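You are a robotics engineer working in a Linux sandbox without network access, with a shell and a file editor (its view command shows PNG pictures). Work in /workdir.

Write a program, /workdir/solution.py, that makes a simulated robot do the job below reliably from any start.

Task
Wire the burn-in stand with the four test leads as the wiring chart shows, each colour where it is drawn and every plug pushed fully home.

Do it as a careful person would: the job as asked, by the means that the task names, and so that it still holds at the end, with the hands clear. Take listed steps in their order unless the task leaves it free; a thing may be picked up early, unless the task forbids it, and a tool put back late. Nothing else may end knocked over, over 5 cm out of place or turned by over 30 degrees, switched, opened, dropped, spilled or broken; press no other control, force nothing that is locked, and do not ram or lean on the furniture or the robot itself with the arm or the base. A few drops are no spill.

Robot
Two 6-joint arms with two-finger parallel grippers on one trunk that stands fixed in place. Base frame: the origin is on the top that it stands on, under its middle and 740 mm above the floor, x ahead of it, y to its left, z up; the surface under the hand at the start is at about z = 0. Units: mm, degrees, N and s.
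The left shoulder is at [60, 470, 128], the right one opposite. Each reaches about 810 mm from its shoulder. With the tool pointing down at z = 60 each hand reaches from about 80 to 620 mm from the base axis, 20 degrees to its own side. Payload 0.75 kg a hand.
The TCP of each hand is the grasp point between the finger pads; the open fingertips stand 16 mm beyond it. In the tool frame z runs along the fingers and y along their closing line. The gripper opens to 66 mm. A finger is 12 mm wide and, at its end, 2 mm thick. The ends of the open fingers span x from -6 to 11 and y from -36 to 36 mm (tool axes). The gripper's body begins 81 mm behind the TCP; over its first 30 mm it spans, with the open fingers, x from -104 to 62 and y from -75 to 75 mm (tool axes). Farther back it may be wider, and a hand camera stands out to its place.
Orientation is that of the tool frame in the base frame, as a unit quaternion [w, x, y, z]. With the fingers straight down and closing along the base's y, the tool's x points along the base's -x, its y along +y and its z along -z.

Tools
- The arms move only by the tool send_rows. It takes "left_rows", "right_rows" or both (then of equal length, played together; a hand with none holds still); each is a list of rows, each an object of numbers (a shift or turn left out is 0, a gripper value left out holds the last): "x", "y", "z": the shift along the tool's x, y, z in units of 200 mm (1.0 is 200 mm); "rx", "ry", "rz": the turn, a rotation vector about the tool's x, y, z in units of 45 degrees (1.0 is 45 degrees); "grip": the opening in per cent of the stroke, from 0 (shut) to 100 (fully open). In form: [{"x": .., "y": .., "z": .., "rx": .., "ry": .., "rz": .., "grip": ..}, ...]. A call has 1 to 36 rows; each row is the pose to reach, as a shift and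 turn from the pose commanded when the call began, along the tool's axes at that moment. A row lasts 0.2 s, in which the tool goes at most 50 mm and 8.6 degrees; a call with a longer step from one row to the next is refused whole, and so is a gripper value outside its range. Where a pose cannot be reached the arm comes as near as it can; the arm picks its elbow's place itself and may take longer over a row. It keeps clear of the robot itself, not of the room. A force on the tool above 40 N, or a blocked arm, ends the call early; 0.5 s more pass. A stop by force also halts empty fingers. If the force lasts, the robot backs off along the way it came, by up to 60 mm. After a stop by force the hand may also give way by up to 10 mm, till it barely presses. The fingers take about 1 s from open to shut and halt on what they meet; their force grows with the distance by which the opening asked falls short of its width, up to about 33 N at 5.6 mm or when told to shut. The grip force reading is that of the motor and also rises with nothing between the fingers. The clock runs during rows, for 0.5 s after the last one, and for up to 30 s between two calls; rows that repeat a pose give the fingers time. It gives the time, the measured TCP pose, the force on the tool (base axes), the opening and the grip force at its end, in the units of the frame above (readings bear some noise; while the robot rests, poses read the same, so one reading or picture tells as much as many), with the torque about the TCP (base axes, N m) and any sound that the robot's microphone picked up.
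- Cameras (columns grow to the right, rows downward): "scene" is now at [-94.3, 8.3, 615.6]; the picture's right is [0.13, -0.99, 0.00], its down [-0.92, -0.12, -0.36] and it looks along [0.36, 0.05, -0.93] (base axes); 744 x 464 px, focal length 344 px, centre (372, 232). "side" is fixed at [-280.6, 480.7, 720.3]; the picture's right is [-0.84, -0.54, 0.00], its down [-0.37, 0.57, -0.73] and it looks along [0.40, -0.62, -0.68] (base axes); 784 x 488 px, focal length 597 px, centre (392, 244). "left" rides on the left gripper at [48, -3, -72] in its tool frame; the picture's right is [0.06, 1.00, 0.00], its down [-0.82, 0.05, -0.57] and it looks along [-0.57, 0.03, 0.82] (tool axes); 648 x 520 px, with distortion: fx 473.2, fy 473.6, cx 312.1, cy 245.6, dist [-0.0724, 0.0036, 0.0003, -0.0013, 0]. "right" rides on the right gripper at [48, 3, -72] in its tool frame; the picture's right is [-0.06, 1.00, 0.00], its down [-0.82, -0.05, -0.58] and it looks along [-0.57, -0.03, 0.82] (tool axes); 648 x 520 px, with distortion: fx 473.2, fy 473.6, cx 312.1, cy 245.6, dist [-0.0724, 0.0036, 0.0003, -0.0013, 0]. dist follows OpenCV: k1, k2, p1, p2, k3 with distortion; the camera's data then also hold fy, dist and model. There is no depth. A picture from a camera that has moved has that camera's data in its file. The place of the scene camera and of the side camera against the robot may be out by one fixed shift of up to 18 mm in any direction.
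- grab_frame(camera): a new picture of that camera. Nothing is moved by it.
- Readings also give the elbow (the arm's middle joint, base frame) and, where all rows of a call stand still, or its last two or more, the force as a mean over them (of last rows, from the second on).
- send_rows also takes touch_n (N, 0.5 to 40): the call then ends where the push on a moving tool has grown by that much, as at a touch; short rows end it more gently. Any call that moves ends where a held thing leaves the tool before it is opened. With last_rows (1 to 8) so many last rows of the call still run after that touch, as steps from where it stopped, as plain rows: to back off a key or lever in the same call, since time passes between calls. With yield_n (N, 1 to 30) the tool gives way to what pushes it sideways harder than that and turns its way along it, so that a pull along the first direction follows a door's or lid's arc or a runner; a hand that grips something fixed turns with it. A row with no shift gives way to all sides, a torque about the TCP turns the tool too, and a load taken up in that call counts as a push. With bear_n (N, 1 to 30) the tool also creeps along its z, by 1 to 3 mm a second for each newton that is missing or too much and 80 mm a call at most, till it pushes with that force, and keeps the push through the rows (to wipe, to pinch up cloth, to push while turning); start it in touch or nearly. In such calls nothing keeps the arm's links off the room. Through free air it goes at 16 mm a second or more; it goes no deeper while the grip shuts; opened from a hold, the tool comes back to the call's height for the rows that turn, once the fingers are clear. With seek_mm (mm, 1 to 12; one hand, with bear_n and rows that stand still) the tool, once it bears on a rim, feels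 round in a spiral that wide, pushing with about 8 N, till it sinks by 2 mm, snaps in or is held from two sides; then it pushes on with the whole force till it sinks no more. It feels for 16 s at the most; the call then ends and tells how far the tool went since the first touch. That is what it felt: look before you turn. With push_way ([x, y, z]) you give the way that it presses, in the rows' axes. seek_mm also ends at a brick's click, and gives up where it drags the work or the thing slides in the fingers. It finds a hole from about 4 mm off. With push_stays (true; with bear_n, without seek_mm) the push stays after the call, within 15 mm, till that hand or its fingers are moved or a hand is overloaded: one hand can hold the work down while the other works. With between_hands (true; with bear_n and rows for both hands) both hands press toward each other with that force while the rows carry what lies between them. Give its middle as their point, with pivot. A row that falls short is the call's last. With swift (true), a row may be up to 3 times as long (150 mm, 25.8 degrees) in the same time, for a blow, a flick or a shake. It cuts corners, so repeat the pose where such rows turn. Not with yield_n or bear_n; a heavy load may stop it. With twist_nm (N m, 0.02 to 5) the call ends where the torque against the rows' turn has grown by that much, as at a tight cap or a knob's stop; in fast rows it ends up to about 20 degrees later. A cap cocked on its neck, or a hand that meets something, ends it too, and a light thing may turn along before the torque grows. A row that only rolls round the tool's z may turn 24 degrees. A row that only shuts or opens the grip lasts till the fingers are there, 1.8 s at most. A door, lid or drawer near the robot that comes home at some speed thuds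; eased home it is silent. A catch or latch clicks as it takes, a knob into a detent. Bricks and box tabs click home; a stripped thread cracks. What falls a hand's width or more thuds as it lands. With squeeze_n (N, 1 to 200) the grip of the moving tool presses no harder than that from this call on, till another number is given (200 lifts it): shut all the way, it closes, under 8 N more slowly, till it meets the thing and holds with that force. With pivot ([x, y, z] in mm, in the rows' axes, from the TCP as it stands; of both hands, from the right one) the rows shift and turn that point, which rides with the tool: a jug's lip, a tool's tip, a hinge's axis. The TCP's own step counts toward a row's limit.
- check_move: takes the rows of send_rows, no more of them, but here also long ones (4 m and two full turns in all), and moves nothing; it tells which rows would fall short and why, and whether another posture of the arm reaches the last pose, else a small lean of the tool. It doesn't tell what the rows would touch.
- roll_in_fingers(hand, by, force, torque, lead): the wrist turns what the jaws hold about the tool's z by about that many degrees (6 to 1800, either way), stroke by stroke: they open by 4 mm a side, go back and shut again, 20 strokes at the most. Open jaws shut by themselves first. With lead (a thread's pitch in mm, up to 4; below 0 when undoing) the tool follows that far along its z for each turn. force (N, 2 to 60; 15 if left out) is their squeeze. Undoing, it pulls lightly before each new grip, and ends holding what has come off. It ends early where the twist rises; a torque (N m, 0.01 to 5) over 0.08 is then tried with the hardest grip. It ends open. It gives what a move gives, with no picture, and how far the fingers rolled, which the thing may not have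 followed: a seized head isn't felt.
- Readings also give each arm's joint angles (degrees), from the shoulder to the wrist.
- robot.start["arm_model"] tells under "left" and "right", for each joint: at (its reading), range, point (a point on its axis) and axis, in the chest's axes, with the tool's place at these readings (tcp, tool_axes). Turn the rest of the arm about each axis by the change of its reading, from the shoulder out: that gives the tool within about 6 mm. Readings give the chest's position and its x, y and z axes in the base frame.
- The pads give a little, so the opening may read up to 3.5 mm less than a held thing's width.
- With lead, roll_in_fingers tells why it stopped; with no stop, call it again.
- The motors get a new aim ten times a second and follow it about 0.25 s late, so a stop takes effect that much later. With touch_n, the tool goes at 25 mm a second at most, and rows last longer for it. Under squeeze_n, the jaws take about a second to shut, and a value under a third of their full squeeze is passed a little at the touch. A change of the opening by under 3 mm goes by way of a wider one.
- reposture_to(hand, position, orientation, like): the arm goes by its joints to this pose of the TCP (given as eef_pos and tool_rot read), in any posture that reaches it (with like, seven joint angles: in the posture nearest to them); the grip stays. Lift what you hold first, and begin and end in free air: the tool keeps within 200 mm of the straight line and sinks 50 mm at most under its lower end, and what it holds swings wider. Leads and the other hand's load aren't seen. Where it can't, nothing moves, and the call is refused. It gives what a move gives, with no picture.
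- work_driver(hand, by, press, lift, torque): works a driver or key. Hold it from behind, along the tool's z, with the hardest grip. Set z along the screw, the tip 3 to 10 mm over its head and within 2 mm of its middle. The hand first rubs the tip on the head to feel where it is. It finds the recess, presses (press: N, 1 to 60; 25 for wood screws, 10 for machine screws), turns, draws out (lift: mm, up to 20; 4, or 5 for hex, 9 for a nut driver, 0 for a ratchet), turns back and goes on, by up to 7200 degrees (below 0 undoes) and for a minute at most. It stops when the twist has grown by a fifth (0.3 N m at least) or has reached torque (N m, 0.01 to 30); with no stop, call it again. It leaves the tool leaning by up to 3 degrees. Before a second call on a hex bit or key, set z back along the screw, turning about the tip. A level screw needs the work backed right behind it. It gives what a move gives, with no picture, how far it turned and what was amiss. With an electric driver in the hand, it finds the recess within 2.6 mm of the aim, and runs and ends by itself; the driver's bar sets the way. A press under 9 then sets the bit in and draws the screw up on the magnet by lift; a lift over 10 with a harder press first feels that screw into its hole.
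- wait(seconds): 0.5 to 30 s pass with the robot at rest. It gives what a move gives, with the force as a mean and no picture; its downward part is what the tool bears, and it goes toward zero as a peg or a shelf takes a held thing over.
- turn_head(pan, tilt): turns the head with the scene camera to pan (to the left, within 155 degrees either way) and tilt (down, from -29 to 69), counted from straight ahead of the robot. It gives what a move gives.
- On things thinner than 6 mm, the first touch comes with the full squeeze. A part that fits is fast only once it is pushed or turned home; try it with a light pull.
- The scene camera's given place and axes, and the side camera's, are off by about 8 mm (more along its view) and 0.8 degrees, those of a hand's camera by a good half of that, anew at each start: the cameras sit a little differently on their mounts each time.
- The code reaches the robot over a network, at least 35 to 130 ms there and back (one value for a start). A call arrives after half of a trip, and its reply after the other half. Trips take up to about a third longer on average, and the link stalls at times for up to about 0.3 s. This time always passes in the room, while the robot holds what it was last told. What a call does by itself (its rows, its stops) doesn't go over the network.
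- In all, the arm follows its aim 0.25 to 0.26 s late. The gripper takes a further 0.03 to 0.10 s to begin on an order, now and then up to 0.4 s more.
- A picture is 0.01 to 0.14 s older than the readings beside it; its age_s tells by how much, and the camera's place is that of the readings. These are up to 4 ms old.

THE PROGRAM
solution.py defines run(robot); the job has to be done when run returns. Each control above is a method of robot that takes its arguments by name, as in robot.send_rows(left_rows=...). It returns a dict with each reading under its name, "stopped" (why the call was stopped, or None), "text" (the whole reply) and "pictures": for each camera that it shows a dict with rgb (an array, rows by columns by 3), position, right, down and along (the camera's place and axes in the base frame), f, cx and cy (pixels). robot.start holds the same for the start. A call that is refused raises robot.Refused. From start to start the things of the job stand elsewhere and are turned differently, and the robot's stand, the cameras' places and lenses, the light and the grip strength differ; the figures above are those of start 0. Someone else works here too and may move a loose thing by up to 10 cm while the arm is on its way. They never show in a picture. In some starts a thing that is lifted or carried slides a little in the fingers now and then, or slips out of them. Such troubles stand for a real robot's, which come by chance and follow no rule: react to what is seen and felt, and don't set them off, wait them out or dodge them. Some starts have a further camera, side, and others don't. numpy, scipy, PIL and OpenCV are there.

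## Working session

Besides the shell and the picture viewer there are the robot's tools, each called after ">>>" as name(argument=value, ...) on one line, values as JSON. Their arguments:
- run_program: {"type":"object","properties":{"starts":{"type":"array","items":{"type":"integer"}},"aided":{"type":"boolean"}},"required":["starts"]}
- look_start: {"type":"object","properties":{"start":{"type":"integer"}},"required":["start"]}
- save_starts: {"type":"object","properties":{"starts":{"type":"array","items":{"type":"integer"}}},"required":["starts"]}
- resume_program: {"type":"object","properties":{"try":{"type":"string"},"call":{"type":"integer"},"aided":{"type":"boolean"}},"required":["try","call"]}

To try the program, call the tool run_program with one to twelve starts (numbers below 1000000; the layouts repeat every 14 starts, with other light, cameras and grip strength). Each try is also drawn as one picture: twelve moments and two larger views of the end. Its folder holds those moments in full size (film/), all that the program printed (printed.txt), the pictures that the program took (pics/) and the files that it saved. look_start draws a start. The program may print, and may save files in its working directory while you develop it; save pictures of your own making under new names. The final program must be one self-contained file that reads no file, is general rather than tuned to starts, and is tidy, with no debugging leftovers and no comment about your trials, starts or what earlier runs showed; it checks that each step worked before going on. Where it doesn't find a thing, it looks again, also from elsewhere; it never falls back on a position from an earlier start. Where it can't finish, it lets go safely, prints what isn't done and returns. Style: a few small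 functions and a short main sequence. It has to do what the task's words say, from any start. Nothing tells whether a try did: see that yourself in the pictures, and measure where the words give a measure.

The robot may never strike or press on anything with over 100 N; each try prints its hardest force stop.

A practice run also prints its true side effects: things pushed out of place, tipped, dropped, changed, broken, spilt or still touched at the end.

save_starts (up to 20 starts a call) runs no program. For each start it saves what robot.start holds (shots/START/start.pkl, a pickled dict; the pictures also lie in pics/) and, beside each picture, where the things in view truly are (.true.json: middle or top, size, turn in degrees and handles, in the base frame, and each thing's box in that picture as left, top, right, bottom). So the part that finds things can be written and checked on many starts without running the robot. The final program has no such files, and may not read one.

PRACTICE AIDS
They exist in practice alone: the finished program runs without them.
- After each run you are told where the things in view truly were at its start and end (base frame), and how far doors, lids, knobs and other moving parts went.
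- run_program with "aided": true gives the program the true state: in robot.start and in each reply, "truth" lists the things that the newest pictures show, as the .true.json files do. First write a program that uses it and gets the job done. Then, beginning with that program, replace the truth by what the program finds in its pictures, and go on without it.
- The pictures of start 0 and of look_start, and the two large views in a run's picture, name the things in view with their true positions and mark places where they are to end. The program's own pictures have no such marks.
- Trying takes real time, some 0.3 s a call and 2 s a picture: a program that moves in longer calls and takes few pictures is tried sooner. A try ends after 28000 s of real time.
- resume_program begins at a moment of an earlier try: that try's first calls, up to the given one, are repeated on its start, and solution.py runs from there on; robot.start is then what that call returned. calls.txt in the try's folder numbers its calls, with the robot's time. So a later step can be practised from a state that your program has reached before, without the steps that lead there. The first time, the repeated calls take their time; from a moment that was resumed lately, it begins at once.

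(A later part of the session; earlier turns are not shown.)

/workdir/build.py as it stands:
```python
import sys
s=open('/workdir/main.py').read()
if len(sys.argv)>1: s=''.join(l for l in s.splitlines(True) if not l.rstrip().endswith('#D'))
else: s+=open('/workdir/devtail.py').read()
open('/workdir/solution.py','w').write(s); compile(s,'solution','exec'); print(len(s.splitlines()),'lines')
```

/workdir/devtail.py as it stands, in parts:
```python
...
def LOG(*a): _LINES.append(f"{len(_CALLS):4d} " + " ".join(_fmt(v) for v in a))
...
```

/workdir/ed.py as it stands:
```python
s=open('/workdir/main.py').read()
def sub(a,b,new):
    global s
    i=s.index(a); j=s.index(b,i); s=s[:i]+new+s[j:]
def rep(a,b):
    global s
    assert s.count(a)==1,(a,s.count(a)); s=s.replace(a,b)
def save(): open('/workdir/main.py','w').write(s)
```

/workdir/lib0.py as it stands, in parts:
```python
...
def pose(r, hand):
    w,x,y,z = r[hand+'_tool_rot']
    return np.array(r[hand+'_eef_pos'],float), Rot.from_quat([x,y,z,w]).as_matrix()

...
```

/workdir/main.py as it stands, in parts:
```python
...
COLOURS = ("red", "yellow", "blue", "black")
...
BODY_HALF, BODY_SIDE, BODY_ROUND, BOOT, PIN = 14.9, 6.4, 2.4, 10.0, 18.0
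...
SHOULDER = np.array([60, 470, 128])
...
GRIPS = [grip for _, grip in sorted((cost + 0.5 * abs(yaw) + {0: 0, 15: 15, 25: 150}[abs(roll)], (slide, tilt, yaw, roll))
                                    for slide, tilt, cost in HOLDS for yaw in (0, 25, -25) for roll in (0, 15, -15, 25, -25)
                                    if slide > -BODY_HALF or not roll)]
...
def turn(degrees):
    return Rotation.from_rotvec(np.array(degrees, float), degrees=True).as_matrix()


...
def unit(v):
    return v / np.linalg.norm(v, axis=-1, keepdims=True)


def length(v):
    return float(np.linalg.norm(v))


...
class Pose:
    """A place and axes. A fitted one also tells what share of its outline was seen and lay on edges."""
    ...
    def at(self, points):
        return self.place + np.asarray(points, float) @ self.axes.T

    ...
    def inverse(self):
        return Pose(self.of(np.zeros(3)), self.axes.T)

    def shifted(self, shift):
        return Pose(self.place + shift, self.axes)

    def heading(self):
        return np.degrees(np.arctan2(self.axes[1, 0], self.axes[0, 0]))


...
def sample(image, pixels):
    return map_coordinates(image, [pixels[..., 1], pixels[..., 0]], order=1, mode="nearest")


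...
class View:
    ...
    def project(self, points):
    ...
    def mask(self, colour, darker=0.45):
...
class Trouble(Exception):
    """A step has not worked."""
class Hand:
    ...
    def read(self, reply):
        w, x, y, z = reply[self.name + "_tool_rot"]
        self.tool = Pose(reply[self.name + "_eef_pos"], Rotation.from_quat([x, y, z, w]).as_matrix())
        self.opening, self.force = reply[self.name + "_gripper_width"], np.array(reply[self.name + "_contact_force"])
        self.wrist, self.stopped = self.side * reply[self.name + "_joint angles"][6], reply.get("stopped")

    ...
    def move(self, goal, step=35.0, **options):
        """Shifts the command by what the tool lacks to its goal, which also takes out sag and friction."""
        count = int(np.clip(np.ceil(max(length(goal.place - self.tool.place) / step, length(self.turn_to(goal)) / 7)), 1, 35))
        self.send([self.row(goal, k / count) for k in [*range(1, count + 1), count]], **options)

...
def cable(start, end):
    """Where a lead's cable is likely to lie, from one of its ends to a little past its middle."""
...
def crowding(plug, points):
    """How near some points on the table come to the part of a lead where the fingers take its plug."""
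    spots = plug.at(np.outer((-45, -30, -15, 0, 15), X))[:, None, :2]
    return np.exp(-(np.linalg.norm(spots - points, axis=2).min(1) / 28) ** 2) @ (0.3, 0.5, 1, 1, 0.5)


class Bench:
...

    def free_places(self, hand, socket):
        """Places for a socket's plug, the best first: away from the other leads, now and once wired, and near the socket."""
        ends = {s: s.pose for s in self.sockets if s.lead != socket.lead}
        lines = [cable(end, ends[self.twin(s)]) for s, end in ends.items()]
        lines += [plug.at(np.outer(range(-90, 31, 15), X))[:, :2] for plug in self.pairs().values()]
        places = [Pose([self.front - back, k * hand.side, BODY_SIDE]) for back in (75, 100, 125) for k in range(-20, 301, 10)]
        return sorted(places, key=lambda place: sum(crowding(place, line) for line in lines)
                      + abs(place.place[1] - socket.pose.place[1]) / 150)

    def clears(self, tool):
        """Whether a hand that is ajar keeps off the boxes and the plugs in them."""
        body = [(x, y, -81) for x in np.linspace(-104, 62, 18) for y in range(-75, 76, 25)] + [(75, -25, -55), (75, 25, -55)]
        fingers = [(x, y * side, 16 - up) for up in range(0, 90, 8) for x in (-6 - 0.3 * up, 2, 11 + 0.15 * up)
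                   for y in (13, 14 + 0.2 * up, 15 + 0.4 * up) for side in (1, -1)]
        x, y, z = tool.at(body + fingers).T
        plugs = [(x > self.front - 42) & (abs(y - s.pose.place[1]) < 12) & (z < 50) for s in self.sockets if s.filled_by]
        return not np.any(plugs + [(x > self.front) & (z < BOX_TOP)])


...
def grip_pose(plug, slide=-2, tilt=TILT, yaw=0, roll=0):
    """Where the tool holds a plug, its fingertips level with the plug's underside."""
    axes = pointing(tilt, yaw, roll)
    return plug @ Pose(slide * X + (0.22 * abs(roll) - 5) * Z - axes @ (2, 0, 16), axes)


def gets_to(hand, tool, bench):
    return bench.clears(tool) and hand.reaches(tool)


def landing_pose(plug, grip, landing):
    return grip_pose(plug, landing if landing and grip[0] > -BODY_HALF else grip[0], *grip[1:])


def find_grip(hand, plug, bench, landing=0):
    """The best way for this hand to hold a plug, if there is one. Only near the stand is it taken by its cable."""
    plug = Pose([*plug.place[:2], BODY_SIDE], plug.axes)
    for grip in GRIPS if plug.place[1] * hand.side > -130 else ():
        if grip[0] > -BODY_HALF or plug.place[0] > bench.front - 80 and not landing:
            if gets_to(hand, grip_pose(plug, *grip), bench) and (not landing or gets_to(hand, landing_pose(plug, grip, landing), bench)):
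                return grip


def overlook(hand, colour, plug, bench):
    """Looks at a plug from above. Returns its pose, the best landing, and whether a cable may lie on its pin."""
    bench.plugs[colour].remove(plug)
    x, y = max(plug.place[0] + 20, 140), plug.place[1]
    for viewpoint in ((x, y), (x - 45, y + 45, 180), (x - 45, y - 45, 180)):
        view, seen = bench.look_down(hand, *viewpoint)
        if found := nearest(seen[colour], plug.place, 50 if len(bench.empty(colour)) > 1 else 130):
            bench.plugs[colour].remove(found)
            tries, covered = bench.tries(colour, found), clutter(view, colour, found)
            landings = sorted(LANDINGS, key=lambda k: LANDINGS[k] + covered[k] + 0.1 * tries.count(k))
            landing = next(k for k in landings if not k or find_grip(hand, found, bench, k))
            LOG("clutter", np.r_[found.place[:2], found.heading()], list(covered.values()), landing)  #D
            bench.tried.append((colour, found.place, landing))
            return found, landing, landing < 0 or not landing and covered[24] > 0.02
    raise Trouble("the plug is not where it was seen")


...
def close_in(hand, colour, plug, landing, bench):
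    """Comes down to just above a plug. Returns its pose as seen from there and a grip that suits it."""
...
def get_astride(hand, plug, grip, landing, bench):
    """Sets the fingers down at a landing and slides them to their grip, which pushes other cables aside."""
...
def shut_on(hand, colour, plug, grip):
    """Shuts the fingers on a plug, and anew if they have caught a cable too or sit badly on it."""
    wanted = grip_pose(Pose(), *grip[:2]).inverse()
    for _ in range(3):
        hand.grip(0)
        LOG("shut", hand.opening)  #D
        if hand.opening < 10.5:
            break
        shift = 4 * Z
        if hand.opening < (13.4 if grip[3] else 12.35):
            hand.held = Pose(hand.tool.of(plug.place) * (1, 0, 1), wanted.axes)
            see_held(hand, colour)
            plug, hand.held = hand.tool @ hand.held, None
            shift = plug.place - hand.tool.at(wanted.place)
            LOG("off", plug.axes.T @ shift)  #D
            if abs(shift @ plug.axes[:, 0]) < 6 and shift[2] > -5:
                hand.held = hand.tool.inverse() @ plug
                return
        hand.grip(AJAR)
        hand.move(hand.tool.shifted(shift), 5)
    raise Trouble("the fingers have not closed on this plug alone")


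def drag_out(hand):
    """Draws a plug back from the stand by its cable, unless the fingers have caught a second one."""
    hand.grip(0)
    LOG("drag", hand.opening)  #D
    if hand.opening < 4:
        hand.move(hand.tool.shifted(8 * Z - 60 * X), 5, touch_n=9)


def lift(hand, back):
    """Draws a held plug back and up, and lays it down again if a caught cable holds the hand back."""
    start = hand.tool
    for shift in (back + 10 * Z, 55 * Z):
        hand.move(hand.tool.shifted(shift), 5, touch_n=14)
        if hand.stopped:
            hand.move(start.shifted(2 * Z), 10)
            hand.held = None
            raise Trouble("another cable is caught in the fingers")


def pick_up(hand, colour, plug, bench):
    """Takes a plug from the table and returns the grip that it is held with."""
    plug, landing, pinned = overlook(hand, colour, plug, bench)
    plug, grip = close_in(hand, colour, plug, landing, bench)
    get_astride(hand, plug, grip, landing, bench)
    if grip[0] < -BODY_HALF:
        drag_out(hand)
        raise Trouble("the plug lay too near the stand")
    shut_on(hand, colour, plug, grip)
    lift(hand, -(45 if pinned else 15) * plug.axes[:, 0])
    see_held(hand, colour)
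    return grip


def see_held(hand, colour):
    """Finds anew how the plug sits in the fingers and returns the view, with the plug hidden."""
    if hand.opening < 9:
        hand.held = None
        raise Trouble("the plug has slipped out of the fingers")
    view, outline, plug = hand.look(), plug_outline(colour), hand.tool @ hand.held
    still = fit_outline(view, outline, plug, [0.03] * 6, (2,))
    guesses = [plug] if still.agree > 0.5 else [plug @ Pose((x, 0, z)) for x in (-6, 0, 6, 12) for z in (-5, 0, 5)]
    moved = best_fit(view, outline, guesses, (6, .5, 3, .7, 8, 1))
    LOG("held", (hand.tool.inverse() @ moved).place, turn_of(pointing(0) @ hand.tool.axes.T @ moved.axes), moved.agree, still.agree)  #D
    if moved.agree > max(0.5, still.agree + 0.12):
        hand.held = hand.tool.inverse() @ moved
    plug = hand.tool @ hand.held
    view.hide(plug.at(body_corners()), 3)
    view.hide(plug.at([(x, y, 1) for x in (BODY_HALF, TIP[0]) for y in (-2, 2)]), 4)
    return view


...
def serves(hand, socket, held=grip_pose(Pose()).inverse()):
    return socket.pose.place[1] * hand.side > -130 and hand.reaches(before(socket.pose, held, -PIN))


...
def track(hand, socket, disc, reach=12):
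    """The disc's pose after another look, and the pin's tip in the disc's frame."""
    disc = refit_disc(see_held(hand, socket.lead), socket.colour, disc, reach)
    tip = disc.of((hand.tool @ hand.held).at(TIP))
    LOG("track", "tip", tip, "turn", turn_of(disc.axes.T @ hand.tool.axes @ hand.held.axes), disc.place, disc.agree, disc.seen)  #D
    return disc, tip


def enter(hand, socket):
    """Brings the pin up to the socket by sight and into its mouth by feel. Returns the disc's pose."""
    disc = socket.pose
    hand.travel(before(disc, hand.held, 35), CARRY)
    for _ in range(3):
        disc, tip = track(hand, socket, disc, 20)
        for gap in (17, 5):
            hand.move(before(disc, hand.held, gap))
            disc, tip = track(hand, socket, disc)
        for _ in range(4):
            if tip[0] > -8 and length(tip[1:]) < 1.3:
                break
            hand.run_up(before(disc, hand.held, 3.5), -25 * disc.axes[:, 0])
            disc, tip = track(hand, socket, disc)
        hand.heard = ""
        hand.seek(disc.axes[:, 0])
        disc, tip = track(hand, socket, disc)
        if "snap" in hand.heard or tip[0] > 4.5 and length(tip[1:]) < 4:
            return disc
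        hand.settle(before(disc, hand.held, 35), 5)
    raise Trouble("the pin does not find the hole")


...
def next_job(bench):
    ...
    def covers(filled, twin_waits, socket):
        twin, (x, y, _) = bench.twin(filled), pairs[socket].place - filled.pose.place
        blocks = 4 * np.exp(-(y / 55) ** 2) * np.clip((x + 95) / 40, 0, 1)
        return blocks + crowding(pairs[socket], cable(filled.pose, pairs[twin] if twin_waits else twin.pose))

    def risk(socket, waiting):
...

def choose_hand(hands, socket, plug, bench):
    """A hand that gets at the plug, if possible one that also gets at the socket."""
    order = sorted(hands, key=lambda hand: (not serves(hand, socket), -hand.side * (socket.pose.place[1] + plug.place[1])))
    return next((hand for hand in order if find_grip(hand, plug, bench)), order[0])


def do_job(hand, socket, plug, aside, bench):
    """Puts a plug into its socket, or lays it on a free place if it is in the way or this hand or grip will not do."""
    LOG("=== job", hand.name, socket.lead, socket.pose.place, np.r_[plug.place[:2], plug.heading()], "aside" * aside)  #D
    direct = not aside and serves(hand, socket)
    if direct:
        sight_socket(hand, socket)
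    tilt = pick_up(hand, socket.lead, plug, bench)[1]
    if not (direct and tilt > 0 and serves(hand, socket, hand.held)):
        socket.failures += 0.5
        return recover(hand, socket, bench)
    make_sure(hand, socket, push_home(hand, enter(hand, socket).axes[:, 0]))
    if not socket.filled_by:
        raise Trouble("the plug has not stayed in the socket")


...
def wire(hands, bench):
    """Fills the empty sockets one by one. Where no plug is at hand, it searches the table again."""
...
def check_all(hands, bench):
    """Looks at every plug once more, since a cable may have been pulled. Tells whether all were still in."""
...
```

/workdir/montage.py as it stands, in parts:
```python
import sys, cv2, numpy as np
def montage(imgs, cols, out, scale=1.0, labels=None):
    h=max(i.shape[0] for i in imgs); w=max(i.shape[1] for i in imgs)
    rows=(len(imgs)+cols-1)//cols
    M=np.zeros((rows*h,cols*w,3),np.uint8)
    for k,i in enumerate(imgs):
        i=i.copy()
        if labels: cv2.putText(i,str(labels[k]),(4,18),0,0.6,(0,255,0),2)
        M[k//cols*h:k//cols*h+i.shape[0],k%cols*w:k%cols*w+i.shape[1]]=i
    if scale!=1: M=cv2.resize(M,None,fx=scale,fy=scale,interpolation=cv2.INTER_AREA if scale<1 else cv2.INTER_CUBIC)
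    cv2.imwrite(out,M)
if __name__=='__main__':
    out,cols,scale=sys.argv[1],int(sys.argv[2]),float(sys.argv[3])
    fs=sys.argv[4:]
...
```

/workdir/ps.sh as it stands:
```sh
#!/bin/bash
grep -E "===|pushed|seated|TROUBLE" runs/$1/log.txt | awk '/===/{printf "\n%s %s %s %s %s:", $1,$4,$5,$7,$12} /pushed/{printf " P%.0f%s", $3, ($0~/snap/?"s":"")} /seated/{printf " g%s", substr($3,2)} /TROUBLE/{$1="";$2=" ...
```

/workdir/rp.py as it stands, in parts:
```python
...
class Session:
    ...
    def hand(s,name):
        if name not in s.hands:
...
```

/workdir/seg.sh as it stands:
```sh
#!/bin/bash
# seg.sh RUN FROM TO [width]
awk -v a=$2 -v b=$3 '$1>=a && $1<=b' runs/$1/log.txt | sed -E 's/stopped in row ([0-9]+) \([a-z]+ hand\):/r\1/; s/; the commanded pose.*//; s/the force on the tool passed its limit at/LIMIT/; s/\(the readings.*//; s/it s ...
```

View /workdir/v/a.png

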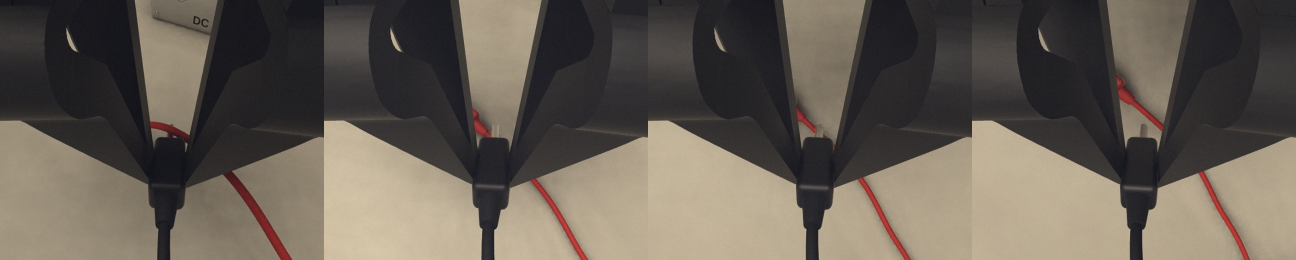

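```bash
cd /workdir && cat > edit5.py <<'E'
from ed import *
sub('    def free_places(','    def clears(','''    def free_places(self, hand, socket):
        """Places for a socket's plug, the best first: near the socket, not under other cables nor with its own on other plugs."""
        pairs, twin = {s: plug for s, plug in self.pairs().items() if s is not socket}, self.twin(socket)
        lines = [cable(s.pose, self.twin(s).pose) for s in self.sockets if s.lead != socket.lead]
        lines += [plug.at(np.outer(range(-90, 31, 15), X))[:, :2] for plug in pairs.values()]

        def drawbacks(place):
            own = cable(place, pairs.get(twin, twin.pose))
            return (sum(crowding(place, line) for line in lines) + sum(crowding(plug, own) for plug in pairs.values())
                    + abs(place.place[1] - socket.pose.place[1]) / 150)
        return sorted((Pose([self.front - back, y * hand.side, BODY_SIDE]) for back in (75, 100, 125) for y in range(-20, 301, 10)),
                      key=drawbacks)

''')
sub('def find_grip(','def overlook(','''def find_grip(hand, plug, bench, landing=0):
    """The best way for this hand to hold a plug, if there is one."""
    plug = Pose([*plug.place[:2], BODY_SIDE], plug.axes)
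    for grip in GRIPS if plug.place[1] * hand.side > -130 else ():
        if landing and by_cable(grip):
            return None
        if gets_to(hand, grip_pose(plug, *grip), bench) and (not landing or gets_to(hand, landing_pose(plug, grip, landing), bench)):
            return grip


''')
rep('''def landing_pose(plug, grip, landing):
    return grip_pose(plug, landing if landing and grip[0] > -BODY_HALF else grip[0], *grip[1:])
''','''def by_cable(grip):
    return grip[0] < -BODY_HALF


def landing_pose(plug, grip, landing):
    return grip_pose(plug, landing if landing and not by_cable(grip) else grip[0], *grip[1:])
''')
sub('def drag_out(','def lift(','''def drag_out(hand, plug, bench):
    """Draws a plug by its cable toward the open table, unless the fingers have caught a second one."""
    hand.grip(0)
    LOG("drag", hand.opening)  #D
    if hand.opening < 4:
        way = np.array([bench.front - 110, np.clip(plug.place[1], -270, 270), plug.place[2]]) - plug.place
        hand.move(hand.tool.shifted(8 * Z + 65 * unit(way)), 5, touch_n=9)


''')
sub('def pick_up(','def see_held(','''def shed_cable(hand, colour, bench):
    """While a cable hangs across the held plug's pin, tips the pin down low over the table."""
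    for tip in (40, 55):
        view, plug, axes = see_held(hand, colour), hand.tool @ hand.held, hand.tool.axes
        beside = view.project(plug.at([[(x, y, 4) for x in range(16, 35)] for y in (-4, 4)]))
        if all(sample(view.mask(c).astype(np.float32), beside).sum(1).min() < 1.2 for c in COLOURS):
            return
        LOG("shed", tip)  #D
        tipped = Pose([*plug.place[:2], 50], turn(plug.heading() * Z) @ turn(tip * Y)) @ hand.held.inverse()
        for goal in (tipped.shifted(-back * X) for back in range(10, 151, 20)):
            if gets_to(hand, goal, bench):
                hand.move(Pose(goal.place + 10 * Z, axes))
                hand.move(goal)
                hand.move(Pose(goal.place + 20 * Z, axes))
                break


def pick_up(hand, colour, plug, bench):
    """Takes a plug from the table and returns the grip that it is held with."""
    plug, landing, pinned = overlook(hand, colour, plug, bench)
    plug, grip = close_in(hand, colour, plug, landing, bench)
    get_astride(hand, plug, grip, landing, bench)
    if by_cable(grip):
        drag_out(hand, plug, bench)
        raise Trouble("the plug had to be drawn into the open first")
    shut_on(hand, colour, plug, grip)
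    lift(hand, -(45 if pinned else 15) * plug.axes[:, 0])
    shed_cable(hand, colour, bench)
    return grip


''')
rep('''tip[0] > 4.5 and length(tip[1:]) < 4:''','''tip[0] > 4.5 and length(tip[1:]) < 2.5 + 0.3 * tip[0]:''')
rep('''    for _ in range(3):
        disc, tip = track(hand, socket, disc, 20)''','''    for _ in range(5):
        disc, tip = track(hand, socket, disc, 20)''')
rep('''        twin, (x, y, _) = bench.twin(filled), pairs[socket].place - filled.pose.place
        blocks = 4 * np.exp(-(y / 55) ** 2) * np.clip((x + 95) / 40, 0, 1)
        return blocks + crowding(pairs[socket], cable(filled.pose, pairs[twin] if twin_waits else twin.pose))
''','''        """How much a filled socket's plug and cable stand in the way of another socket's plug, or shove it against an arm."""
        twin, plug = bench.twin(filled), pairs[socket]
        x, y, _ = plug.place - filled.pose.place
        blocks = 4 * np.exp(-(y / 55) ** 2) * np.clip((x + 95) / 40, 0, 1)
        shoves = np.clip((220 - length((np.abs(plug.place) - SHOULDER)[:2])) / 50, 0, 2) if twin is socket else 0
        return blocks + shoves + crowding(plug, cable(filled.pose, pairs[twin] if twin_waits else twin.pose))
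''')
sub('def choose_hand(','def do_job(','''def choose_hand(hands, socket, plug, bench):
    """The hand that gets at the plug best, and of two that do, the one that has the better reach to the socket."""
    order = sorted(hands, key=lambda hand: (not serves(hand, socket), -hand.side * (4 * socket.pose.place[1] + plug.place[1])))
    grips = {hand: find_grip(hand, plug, bench) for hand in order}
    return min(order, key=lambda hand: by_cable(grips[hand]) if grips[hand] else 2)


''')
save()
E
python3 edit5.py && python3 t30.py
```

```text
0 3.08 MOVE bla(116,147)>(212,90)[3.22] red2>200 red-55>25 blu-141>-125 yel-260>-78 yel-328>-350 blu-208>-300 bla217>150 bla90>-22
1 3.24 red114>125[1.24] bla226>78 bla295>250[0.67] red180>300 blu-59>-25 yel-201>22 yel-266>-250 blu-127>-200
2 2.59 red192>300 bla163>78[1.36] bla229>250 red126>125 blu-56>-25 yel-227>22 blu-126>-200 yel-293>-250
3 2.27 red135>125 blu-3>-25 bla288>78[1.12] red204>300 yel-245>22 blu-70>-200 yel-310>-250 bla356>250
4 2.71 blu-67>-25 MOVE red(160,119)>(212,180)[2.80] bla250>78 bla319>250 yel-178>22 blu-134>-200 yel-239>-250 red49>125[0.63] red180>300
5 4.37 yel-351>-350[0.70] MOVE red(173,24)>(187,280)[2.40] bla144>-22 red-31>25 blu-160>-125 bla200>150 yel-286>-78[0.56] blu-229>-300 red280>200
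6 3.34 MOVE bla(202,240)>(212,190)[3.28] bla310>250 red102>300 blu-79>-200[1.65] blu-17>-25 red33>125 yel-214>22 yel-282>-250 bla190>78
7 2.82 red7>200 red-56>25[1.68] yel-292>-350 blu-127>-300 blu-59>-125 yel-227>-78 bla160>-22 bla222>150
8 4.36 yel-215>-250 MOVE yel(168,-157)>(212,-100)[2.86] blu-27>-200 blu38>-25 MOVE red(156,88)>(212,190)[2.21] bla287>78 bla356>250[0.53] red24>125 red190>300 yel-100>22
9 2.82 red118>300[1.25] red50>125 blu-69>-25 yel-216>22 yel-279>-250 blu-126>-200 bla257>78[0.64] bla327>250
10 1.00 red55>25 blu-163>-125 yel-337>-350 bla188>-22 red124>200 yel-267>-78 blu-233>-300 bla252>150
11 3.25 yel-326>-350 bla161>-22[1.54] bla226>150 red3>200 red-61>25 blu-139>-125 yel-258>-78 blu-195>-300
12 3.25 yel-324>-350 red101>200[0.66] MOVE blu(228,-125)>(212,-200)[6.24] blu-55>-125 red32>25 yel-256>-78 bla234>-22 bla303>150 blu-200>-300
13 4.50 bla366>250[1.85] MOVE bla(233,299)>(212,190)[6.85] red113>300 red43>125 yel-197>-250 blu-66>-200 blu0>-25 yel-128>22 bla190>78
```

```bash
cd /workdir && cat > edit6.py <<'E'
from ed import *
rep('''np.clip((220 - length((np.abs(plug.place) - SHOULDER)[:2])) / 50, 0, 2)''','''np.clip((175 - length((np.abs(plug.place) - SHOULDER)[:2])) / 30, 0, 1.5)''')
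rep('''            own = cable(place, pairs.get(twin, twin.pose))
            return (sum(crowding(place, line) for line in lines) + sum(crowding(plug, own) for plug in pairs.values())
                    + abs(place.place[1] - socket.pose.place[1]) / 150)
''','''            low, high = sorted((place.place[1], pairs.get(twin, twin.pose).place[1]))
            passed = sum(low < plug.place[1] < high for plug in pairs.values())
            return sum(crowding(place, line) for line in lines) + passed + abs(place.place[1] - socket.pose.place[1]) / 150
''')
rep('''near the socket, not under other cables nor with its own on other plugs."""''','''near the socket, off the other leads, and not across a loose one."""''')
save()
E
python3 edit6.py && python3 t30.py
```

```text
0 2.97 MOVE bla(116,147)>(212,90)[3.22] red2>200 red-55>25 blu-141>-125 yel-260>-78 yel-328>-350 blu-208>-300 bla217>150 bla90>-22
1 2.74 red114>125[1.24] bla226>78 bla295>250[0.67] red180>300 blu-59>-25 yel-201>22 yel-266>-250 blu-127>-200
2 2.59 red192>300 bla163>78[1.36] bla229>250 red126>125 blu-56>-25 yel-227>22 blu-126>-200 yel-293>-250
3 1.49 red135>125 blu-3>-25 bla288>78 red204>300 yel-245>22 blu-70>-200 yel-310>-250 bla356>250
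4 2.64 blu-67>-25 MOVE red(160,119)>(212,180)[2.80] bla250>78 bla319>250 yel-178>22 blu-134>-200 yel-239>-250 red49>125[0.63] red180>300
5 3.84 yel-351>-350 MOVE red(173,24)>(212,80)[2.40] red-31>25[0.63] bla144>-22 bla200>150 blu-160>-125 yel-286>-78[0.56] blu-229>-300 red80>200
6 3.10 MOVE bla(202,240)>(212,190)[3.28] bla310>250 red102>300 blu-79>-200[1.65] blu-17>-25 red33>125 yel-214>22 yel-282>-250 bla190>78
7 2.82 red7>200 red-56>25[1.68] yel-292>-350 blu-127>-300 blu-59>-125 yel-227>-78 bla160>-22 bla222>150
8 3.86 yel-215>-250 MOVE yel(168,-157)>(212,-100)[2.86] blu-27>-200 blu38>-25 MOVE red(156,88)>(212,190)[2.21] bla287>78 bla356>250[0.53] red24>125 red190>300 yel-100>22
9 2.18 red118>300[1.25] red50>125 blu-69>-25 yel-216>22 yel-279>-250 blu-126>-200 bla257>78 bla327>250
10 0.89 red55>25 blu-163>-125 yel-337>-350 bla188>-22 red124>200 yel-267>-78 blu-233>-300 bla252>150
11 3.16 yel-326>-350 bla161>-22[1.54] bla226>150 red3>200 red-61>25 blu-139>-125 yel-258>-78 blu-195>-300
12 3.25 yel-324>-350 red101>200[0.66] MOVE blu(228,-125)>(212,-220)[6.24] blu-55>-125 red32>25 yel-256>-78 bla234>-22 bla303>150 blu-220>-300
13 4.36 MOVE bla(233,299)>(212,190)[6.85] red113>300 red43>125 yel-197>-250 blu-66>-200 blu0>-25 yel-128>22 bla366>250 bla190>78
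```

```bash
cd /workdir && cat > e8.py <<'E'

def experiment(robot, s):
    hands, bench = s.hands, s.bench
    for socket in bench.sockets: socket.home = bool(socket.filled_by)
    for _ in range(3):
        wire(hands, bench)
        if check_all(hands, bench):
            break
E
./seg.sh 030_start159 384 392; sed -n 386,391p runs/030_start159/calls.txt; python3 mkexp.py 030_start159 388 e8.py
```

```text
 385 seated [0.3 0.0 -0.0] 0.99 [-0.2 0.5 0.1] 1.00 0.70
 389 risk 0.02 0.00
 391 === job right yellow [281.4 -343.6 26.3] [90.2 -324.5 -72.5] 
386 473.6 s send_rows
387 474.9 s send_rows
388 477.1 s send_rows
389 478.1 s send_rows
390 478.3 s check_move
391 478.4 s check_move
ok ['hands', 'hand', 'bench', 'socket', 'plug'] send_rows
```

>>> resume_program(try="030_start159", call=388, aided=true)

```text
start 159: the program ran to its end; ended at 909 s after 414 calls; force stops 0; side effects: none; picture: runs/032_start159/film.png
truly, at the start (base frame, mm): black test lead middle [35.0, 249.0, 3.0]; black plug middle [156.0, 200.0, 7.0], turned -128.0 degrees; black plug middle [113.0, 144.0, 7.0], turned -128.0 degrees; red test lead middle [52.0, 72.0, 3.0]; red plug middle [173.0, 24.0, 7.0], turned -127.0 degrees; red plug middle [131.0, -31.0, 7.0], turned -127.0 degrees; blue test lead middle [44.0, -216.0, 4.0]; blue plug middle [161.0, -160.0, 7.0], turned -80.0 degrees; blue plug middle [174.0, -229.0, 7.0], turned -81.0 degrees; yellow test lead middle [-9.0, -272.0, 3.0]; yellow plug middle [120.0, -286.0, 7.0], turned -110.0 degrees; yellow plug middle [94.0, -351.0, 7.0], turned -112.0 degrees; wiring chart middle [528.0, -126.0, 133.0], turned -88.0 degrees
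truly, at the end (base frame, mm): black test lead middle [162.0, 79.0, 20.0]; black plug middle [279.0, 150.0, 38.0], turned -90.0 degrees; black plug middle [279.0, -22.0, 38.0], turned -90.0 degrees; red test lead middle [162.0, 101.0, 18.0]; red plug middle [279.0, 200.0, 38.0], turned -90.0 degrees; red plug middle [279.0, 25.0, 38.0], turned -90.0 degrees; blue test lead middle [161.0, -213.0, 17.0]; blue plug middle [279.0, -125.0, 38.0], turned -90.0 degrees; blue plug middle [279.0, -300.0, 38.0], turned -90.0 degrees; yellow test lead middle [177.0, -214.0, 19.0]; yellow plug middle [279.0, -78.0, 38.0], turned -90.0 degrees; yellow plug middle [279.0, -350.0, 38.0], turned -90.0 degrees
```

```bash
cd /workdir; ./ps.sh 032_start159; grep -E "drag|shed|grip |clutter|plugs" runs/032_start159/log.txt | cut -c1-150
```

```text
26 right yellow -343.6 : !  the plug had to be drawn into the open first
128 left black -24.4 : P24s g0.3 g0.3
195 left black 148.7 : P16s g0.6
260 left red 197.8 : P16s g-0.0
312 right yellow -345.4 : P20s g-0.8 g-0.1 g0.3 g0.5 g0.1 g0.7 g0.4 g0.3 g-0.7
   9 plugs {red: ([220.3 263.2 17.0]), yel: ([90.2 -324.5 -72.5]), bla: ([119.7 152.2 -37.6] [161.7 207.0 -37.0])}
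  20 plugs {red: ([220.3 263.2 17.0]), yel: ([102.1 -361.7 -103.3]), bla: ([119.7 152.2 -37.6] [161.7 207.0 -37.0])}
  34 clutter [104.3 -361.2 -103.4] (0.00 0.00 0.00 0.00 0.00 0.00 0.00 0.00) 0
  35 grip (-2 21 0 0)
  97 grip (-55 21 25 0)
 106 drag 2.00
 122 plugs {red: ([220.3 263.2 17.0]), yel: ([152.1 -308.2 -83.3]), bla: ([119.7 152.2 -37.6] [161.7 207.0 -37.0])}
 136 clutter [119.4 152.1 -37.5] (0.00 0.00 0.00 0.00 0.36 0.02 0.00 0.00) 0
 137 grip (-2 21 0 0)
 142 grip (-2 21 0 0)
 181 pushed 24.48 heard: snap eased [-3.1 -0.2 5.7]
 205 clutter [165.1 195.9 23.4] (0.15 0.06 0.24 0.09 0.00 0.00 0.00 0.03) -25
 207 grip (-2 21 0 0)
 213 grip (-2 21 0 0)
 225 shed 40
 249 pushed 16.00 heard: snap eased [-1.7 -0.5 1.3]
 268 clutter [158.2 223.7 82.0] (0.00 0.00 0.00 0.00 0.00 0.00 0.00 0.00) 0
 269 grip (-2 21 0 0)
 274 grip (-2 21 0 0)
 301 pushed 15.87 heard: snap eased [-1.9 -1.0 0.0]
 320 clutter [153.4 -308.4 -83.3] (0.00 0.00 0.00 0.00 0.00 0.00 0.20 0.31) 0
 321 grip (-2 21 0 0)
 326 grip (-2 21 0 0)
 353 pushed 19.88 heard: snap eased [0.3 2.3 0.6]
```

```bash
cd /workdir && cat > t44.py <<'E'
from rp import *
import re
for run in sorted(sum([glob.glob(f'runs/{r}*') for r in sys.argv[1:]],[])):
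    run=run[5:]; S=Session(run); L=open(S.dir+'/log.txt').read().splitlines()
    first={}; col=None; slides=[]; last=None
    for l in L:
        w=l.split()
        if '=== job' in l: col=w[4]
        if len(w)>1 and w[1]=='down': first.setdefault(col,int(w[0]))
        if len(w)>1 and w[1] in('off','pushed') or 'seek_mm' in l: last=None
        if len(w)>1 and w[1]=='held':
            a=np.array([float(x) for x in re.findall(r'-?\d+\.\d+',l)])
            if last is not None and (np.linalg.norm(a[:3]-last[:3])>2.5 or abs(a[4]-last[4])>9): slides.append(f"{w[0]}:{(a[:3]-last[:3])}{a[4]-last[4]:.0f}")
            last=a
        if 'slipped' in l: slides.append(w[0]+' OUT')
    p0={}; out=[]
    for n in range(1,len(S.calls)+1):
        for t in S.calls[n-1][2].get('truth',[]):
            if 'lead' in t['name'] or 'chart' in t['name']:
                c=t['name'].split()[0]; p=np.array(t['centre'])
                if c in p0 and n<first.get(c,1e9) and np.linalg.norm(p-p0[c])>12: out.append(f"{c}@{n}{p-p0[c]}")
                p0[c]=p
    print(run,out,slides)
E
python3 t44.py 020 023 026 028 030
```

```text
020_start141 [] ['187:[-3.4  0.1  5.4]-1', '198:[0.5 0.1 3.6]14', '247:[-0.4  0.2 -2.9]2', '295:[-2.5  0.   1.7]-0', '411:[ 2.7  0.  -1.5]2']
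020_start143 [] ['258:[-2.6  0.   1.1]1', '349:[-0.5  0.2  2.5]1', '600:[0.5 0.1 5.5]7', '616:[-1.   0.   3.8]6', '675:[-5.3 -0.1 -3. ]4']
020_start148 [] ['219:[-1.2 -0.2  2.6]0', '271:[-0.5  0.1  7.4]8', '296:[ 3.  -0.3 -4.9]-8', '302:[-0.4  0.1 -3.2]-25', '304:[0.5 0.  3.2]26', '306:[ 0.2 -0.1 -4.3]-21', '373:[-10.3  -0.2   5.7]-12', '525:[11.5  0.  -4.2]-1', '644:[-6.2  0.   4.1]7']
020_start149 [] ['169:[ 4.2  0.  -0.9]1', '426:[-8.2 -0.1  5.7]-10', '587:[15.5  0.4 -2.4]6']
020_start150 [] ['360:[-0.7  0.3  2.8]10', '521:[-6.1 -0.2  6.2]6', '576:[ 5.9  0.  -3.8]-3']
020_start151 [] ['248:[-3.   0.1  7.2]0', '301:[-0.3 -0.2 -5.7]4', '503:[ 9.5 -0.1  5.3]-1', '568:[-11.8  -0.2  -6.5]2']
020_start152 [] ['181:[-2.  -0.2 -4. ]-0', '232:[ 4.6  0.  -1.1]8', '283:[-5.4 -0.2  3.4]-10', '430:[ 2.7  0.  -1.3]-1', '483:[-5.6  0.1  1.3]-2']
020_start153 ['yellow@119[ 2. 13.  1.]'] ['762:[5.5 0.2 3.8]-18']
023_start143 [] ['238:[-4.8  0.   1.2]1', '292:[ 2.2 -0.1 -1.7]8', '396:[-2.9  0.   2.4]-11', '512:[-0.6 -0.2 -2.5]-3']
023_start148 ['red@222[  3. -54.  -3.]', 'red@240[-11.  -5.   0.]'] ['163:[-3.1 -0.1  1.1]-3', '357:[-3.3  0.1 -2.4]-1', '416:[ 4.  -0.1 -0.7]1', '469:[-3.2 -0.1  0.3]-0', '551:[0.4 0.1 2.7]5']
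023_start149 [] ['167:[ 2.6  0.  -1.3]-6', '219:[-2.5  0.1 -0.5]-4', '484:[-0.3 -0.3  2. ]10']
023_start153 ['blue@115[  6. -16.   0.]'] ['217:[2.1 0.3 1.6]2', '344:[ 4.4  0.8 13.2]4', '496:[0.2 0.1 3.4]2', '549:[-2.8 -0.2 -1.8]7']
026_start140 [] ['638:[-2.6 -0.1  0. ]-2', '1574:[-2.9 -0.1  1.9]-20', '2072:[-6.4 -0.3  6.4]-3', '2303:[-7.1  0.1 -0.2]-6']
026_start143 [] []
026_start144 [] []
026_start153 ['yellow@234[ 24. -29.  -5.]'] ['932 OUT']
028_start140 [] ['163:[ 1.2 -0.2  4.8]2']
028_start143 [] []
028_start152 [] []
028_start153 ['blue@300[  6. -15.   0.]'] []
030_start155 [] []
030_start156 [] ['263:[ 2.3  0.  -1.2]-4', '581:[ 0.8  0.  -3.3]-4']
030_start158 [] []
030_start159 ['yellow@244[ 5. 12.  0.]'] ['162:[-1.  -0.2  5.8]8']
030_start160 [] []
030_start161 ['blue@143[ 2. 20. -4.]', 'blue@197[ 0. 21. -1.]'] []
030_start162 ['red@268[  3. -29.   2.]'] []
030_start163 [] []
030_start164 [] []
030_start165 [] ['416:[ 2.4  0.1 -4.4]-4']
```

```bash
cd /workdir && cp main.py main_v5.py && python3 build.py
```

```text
1147 lines
```

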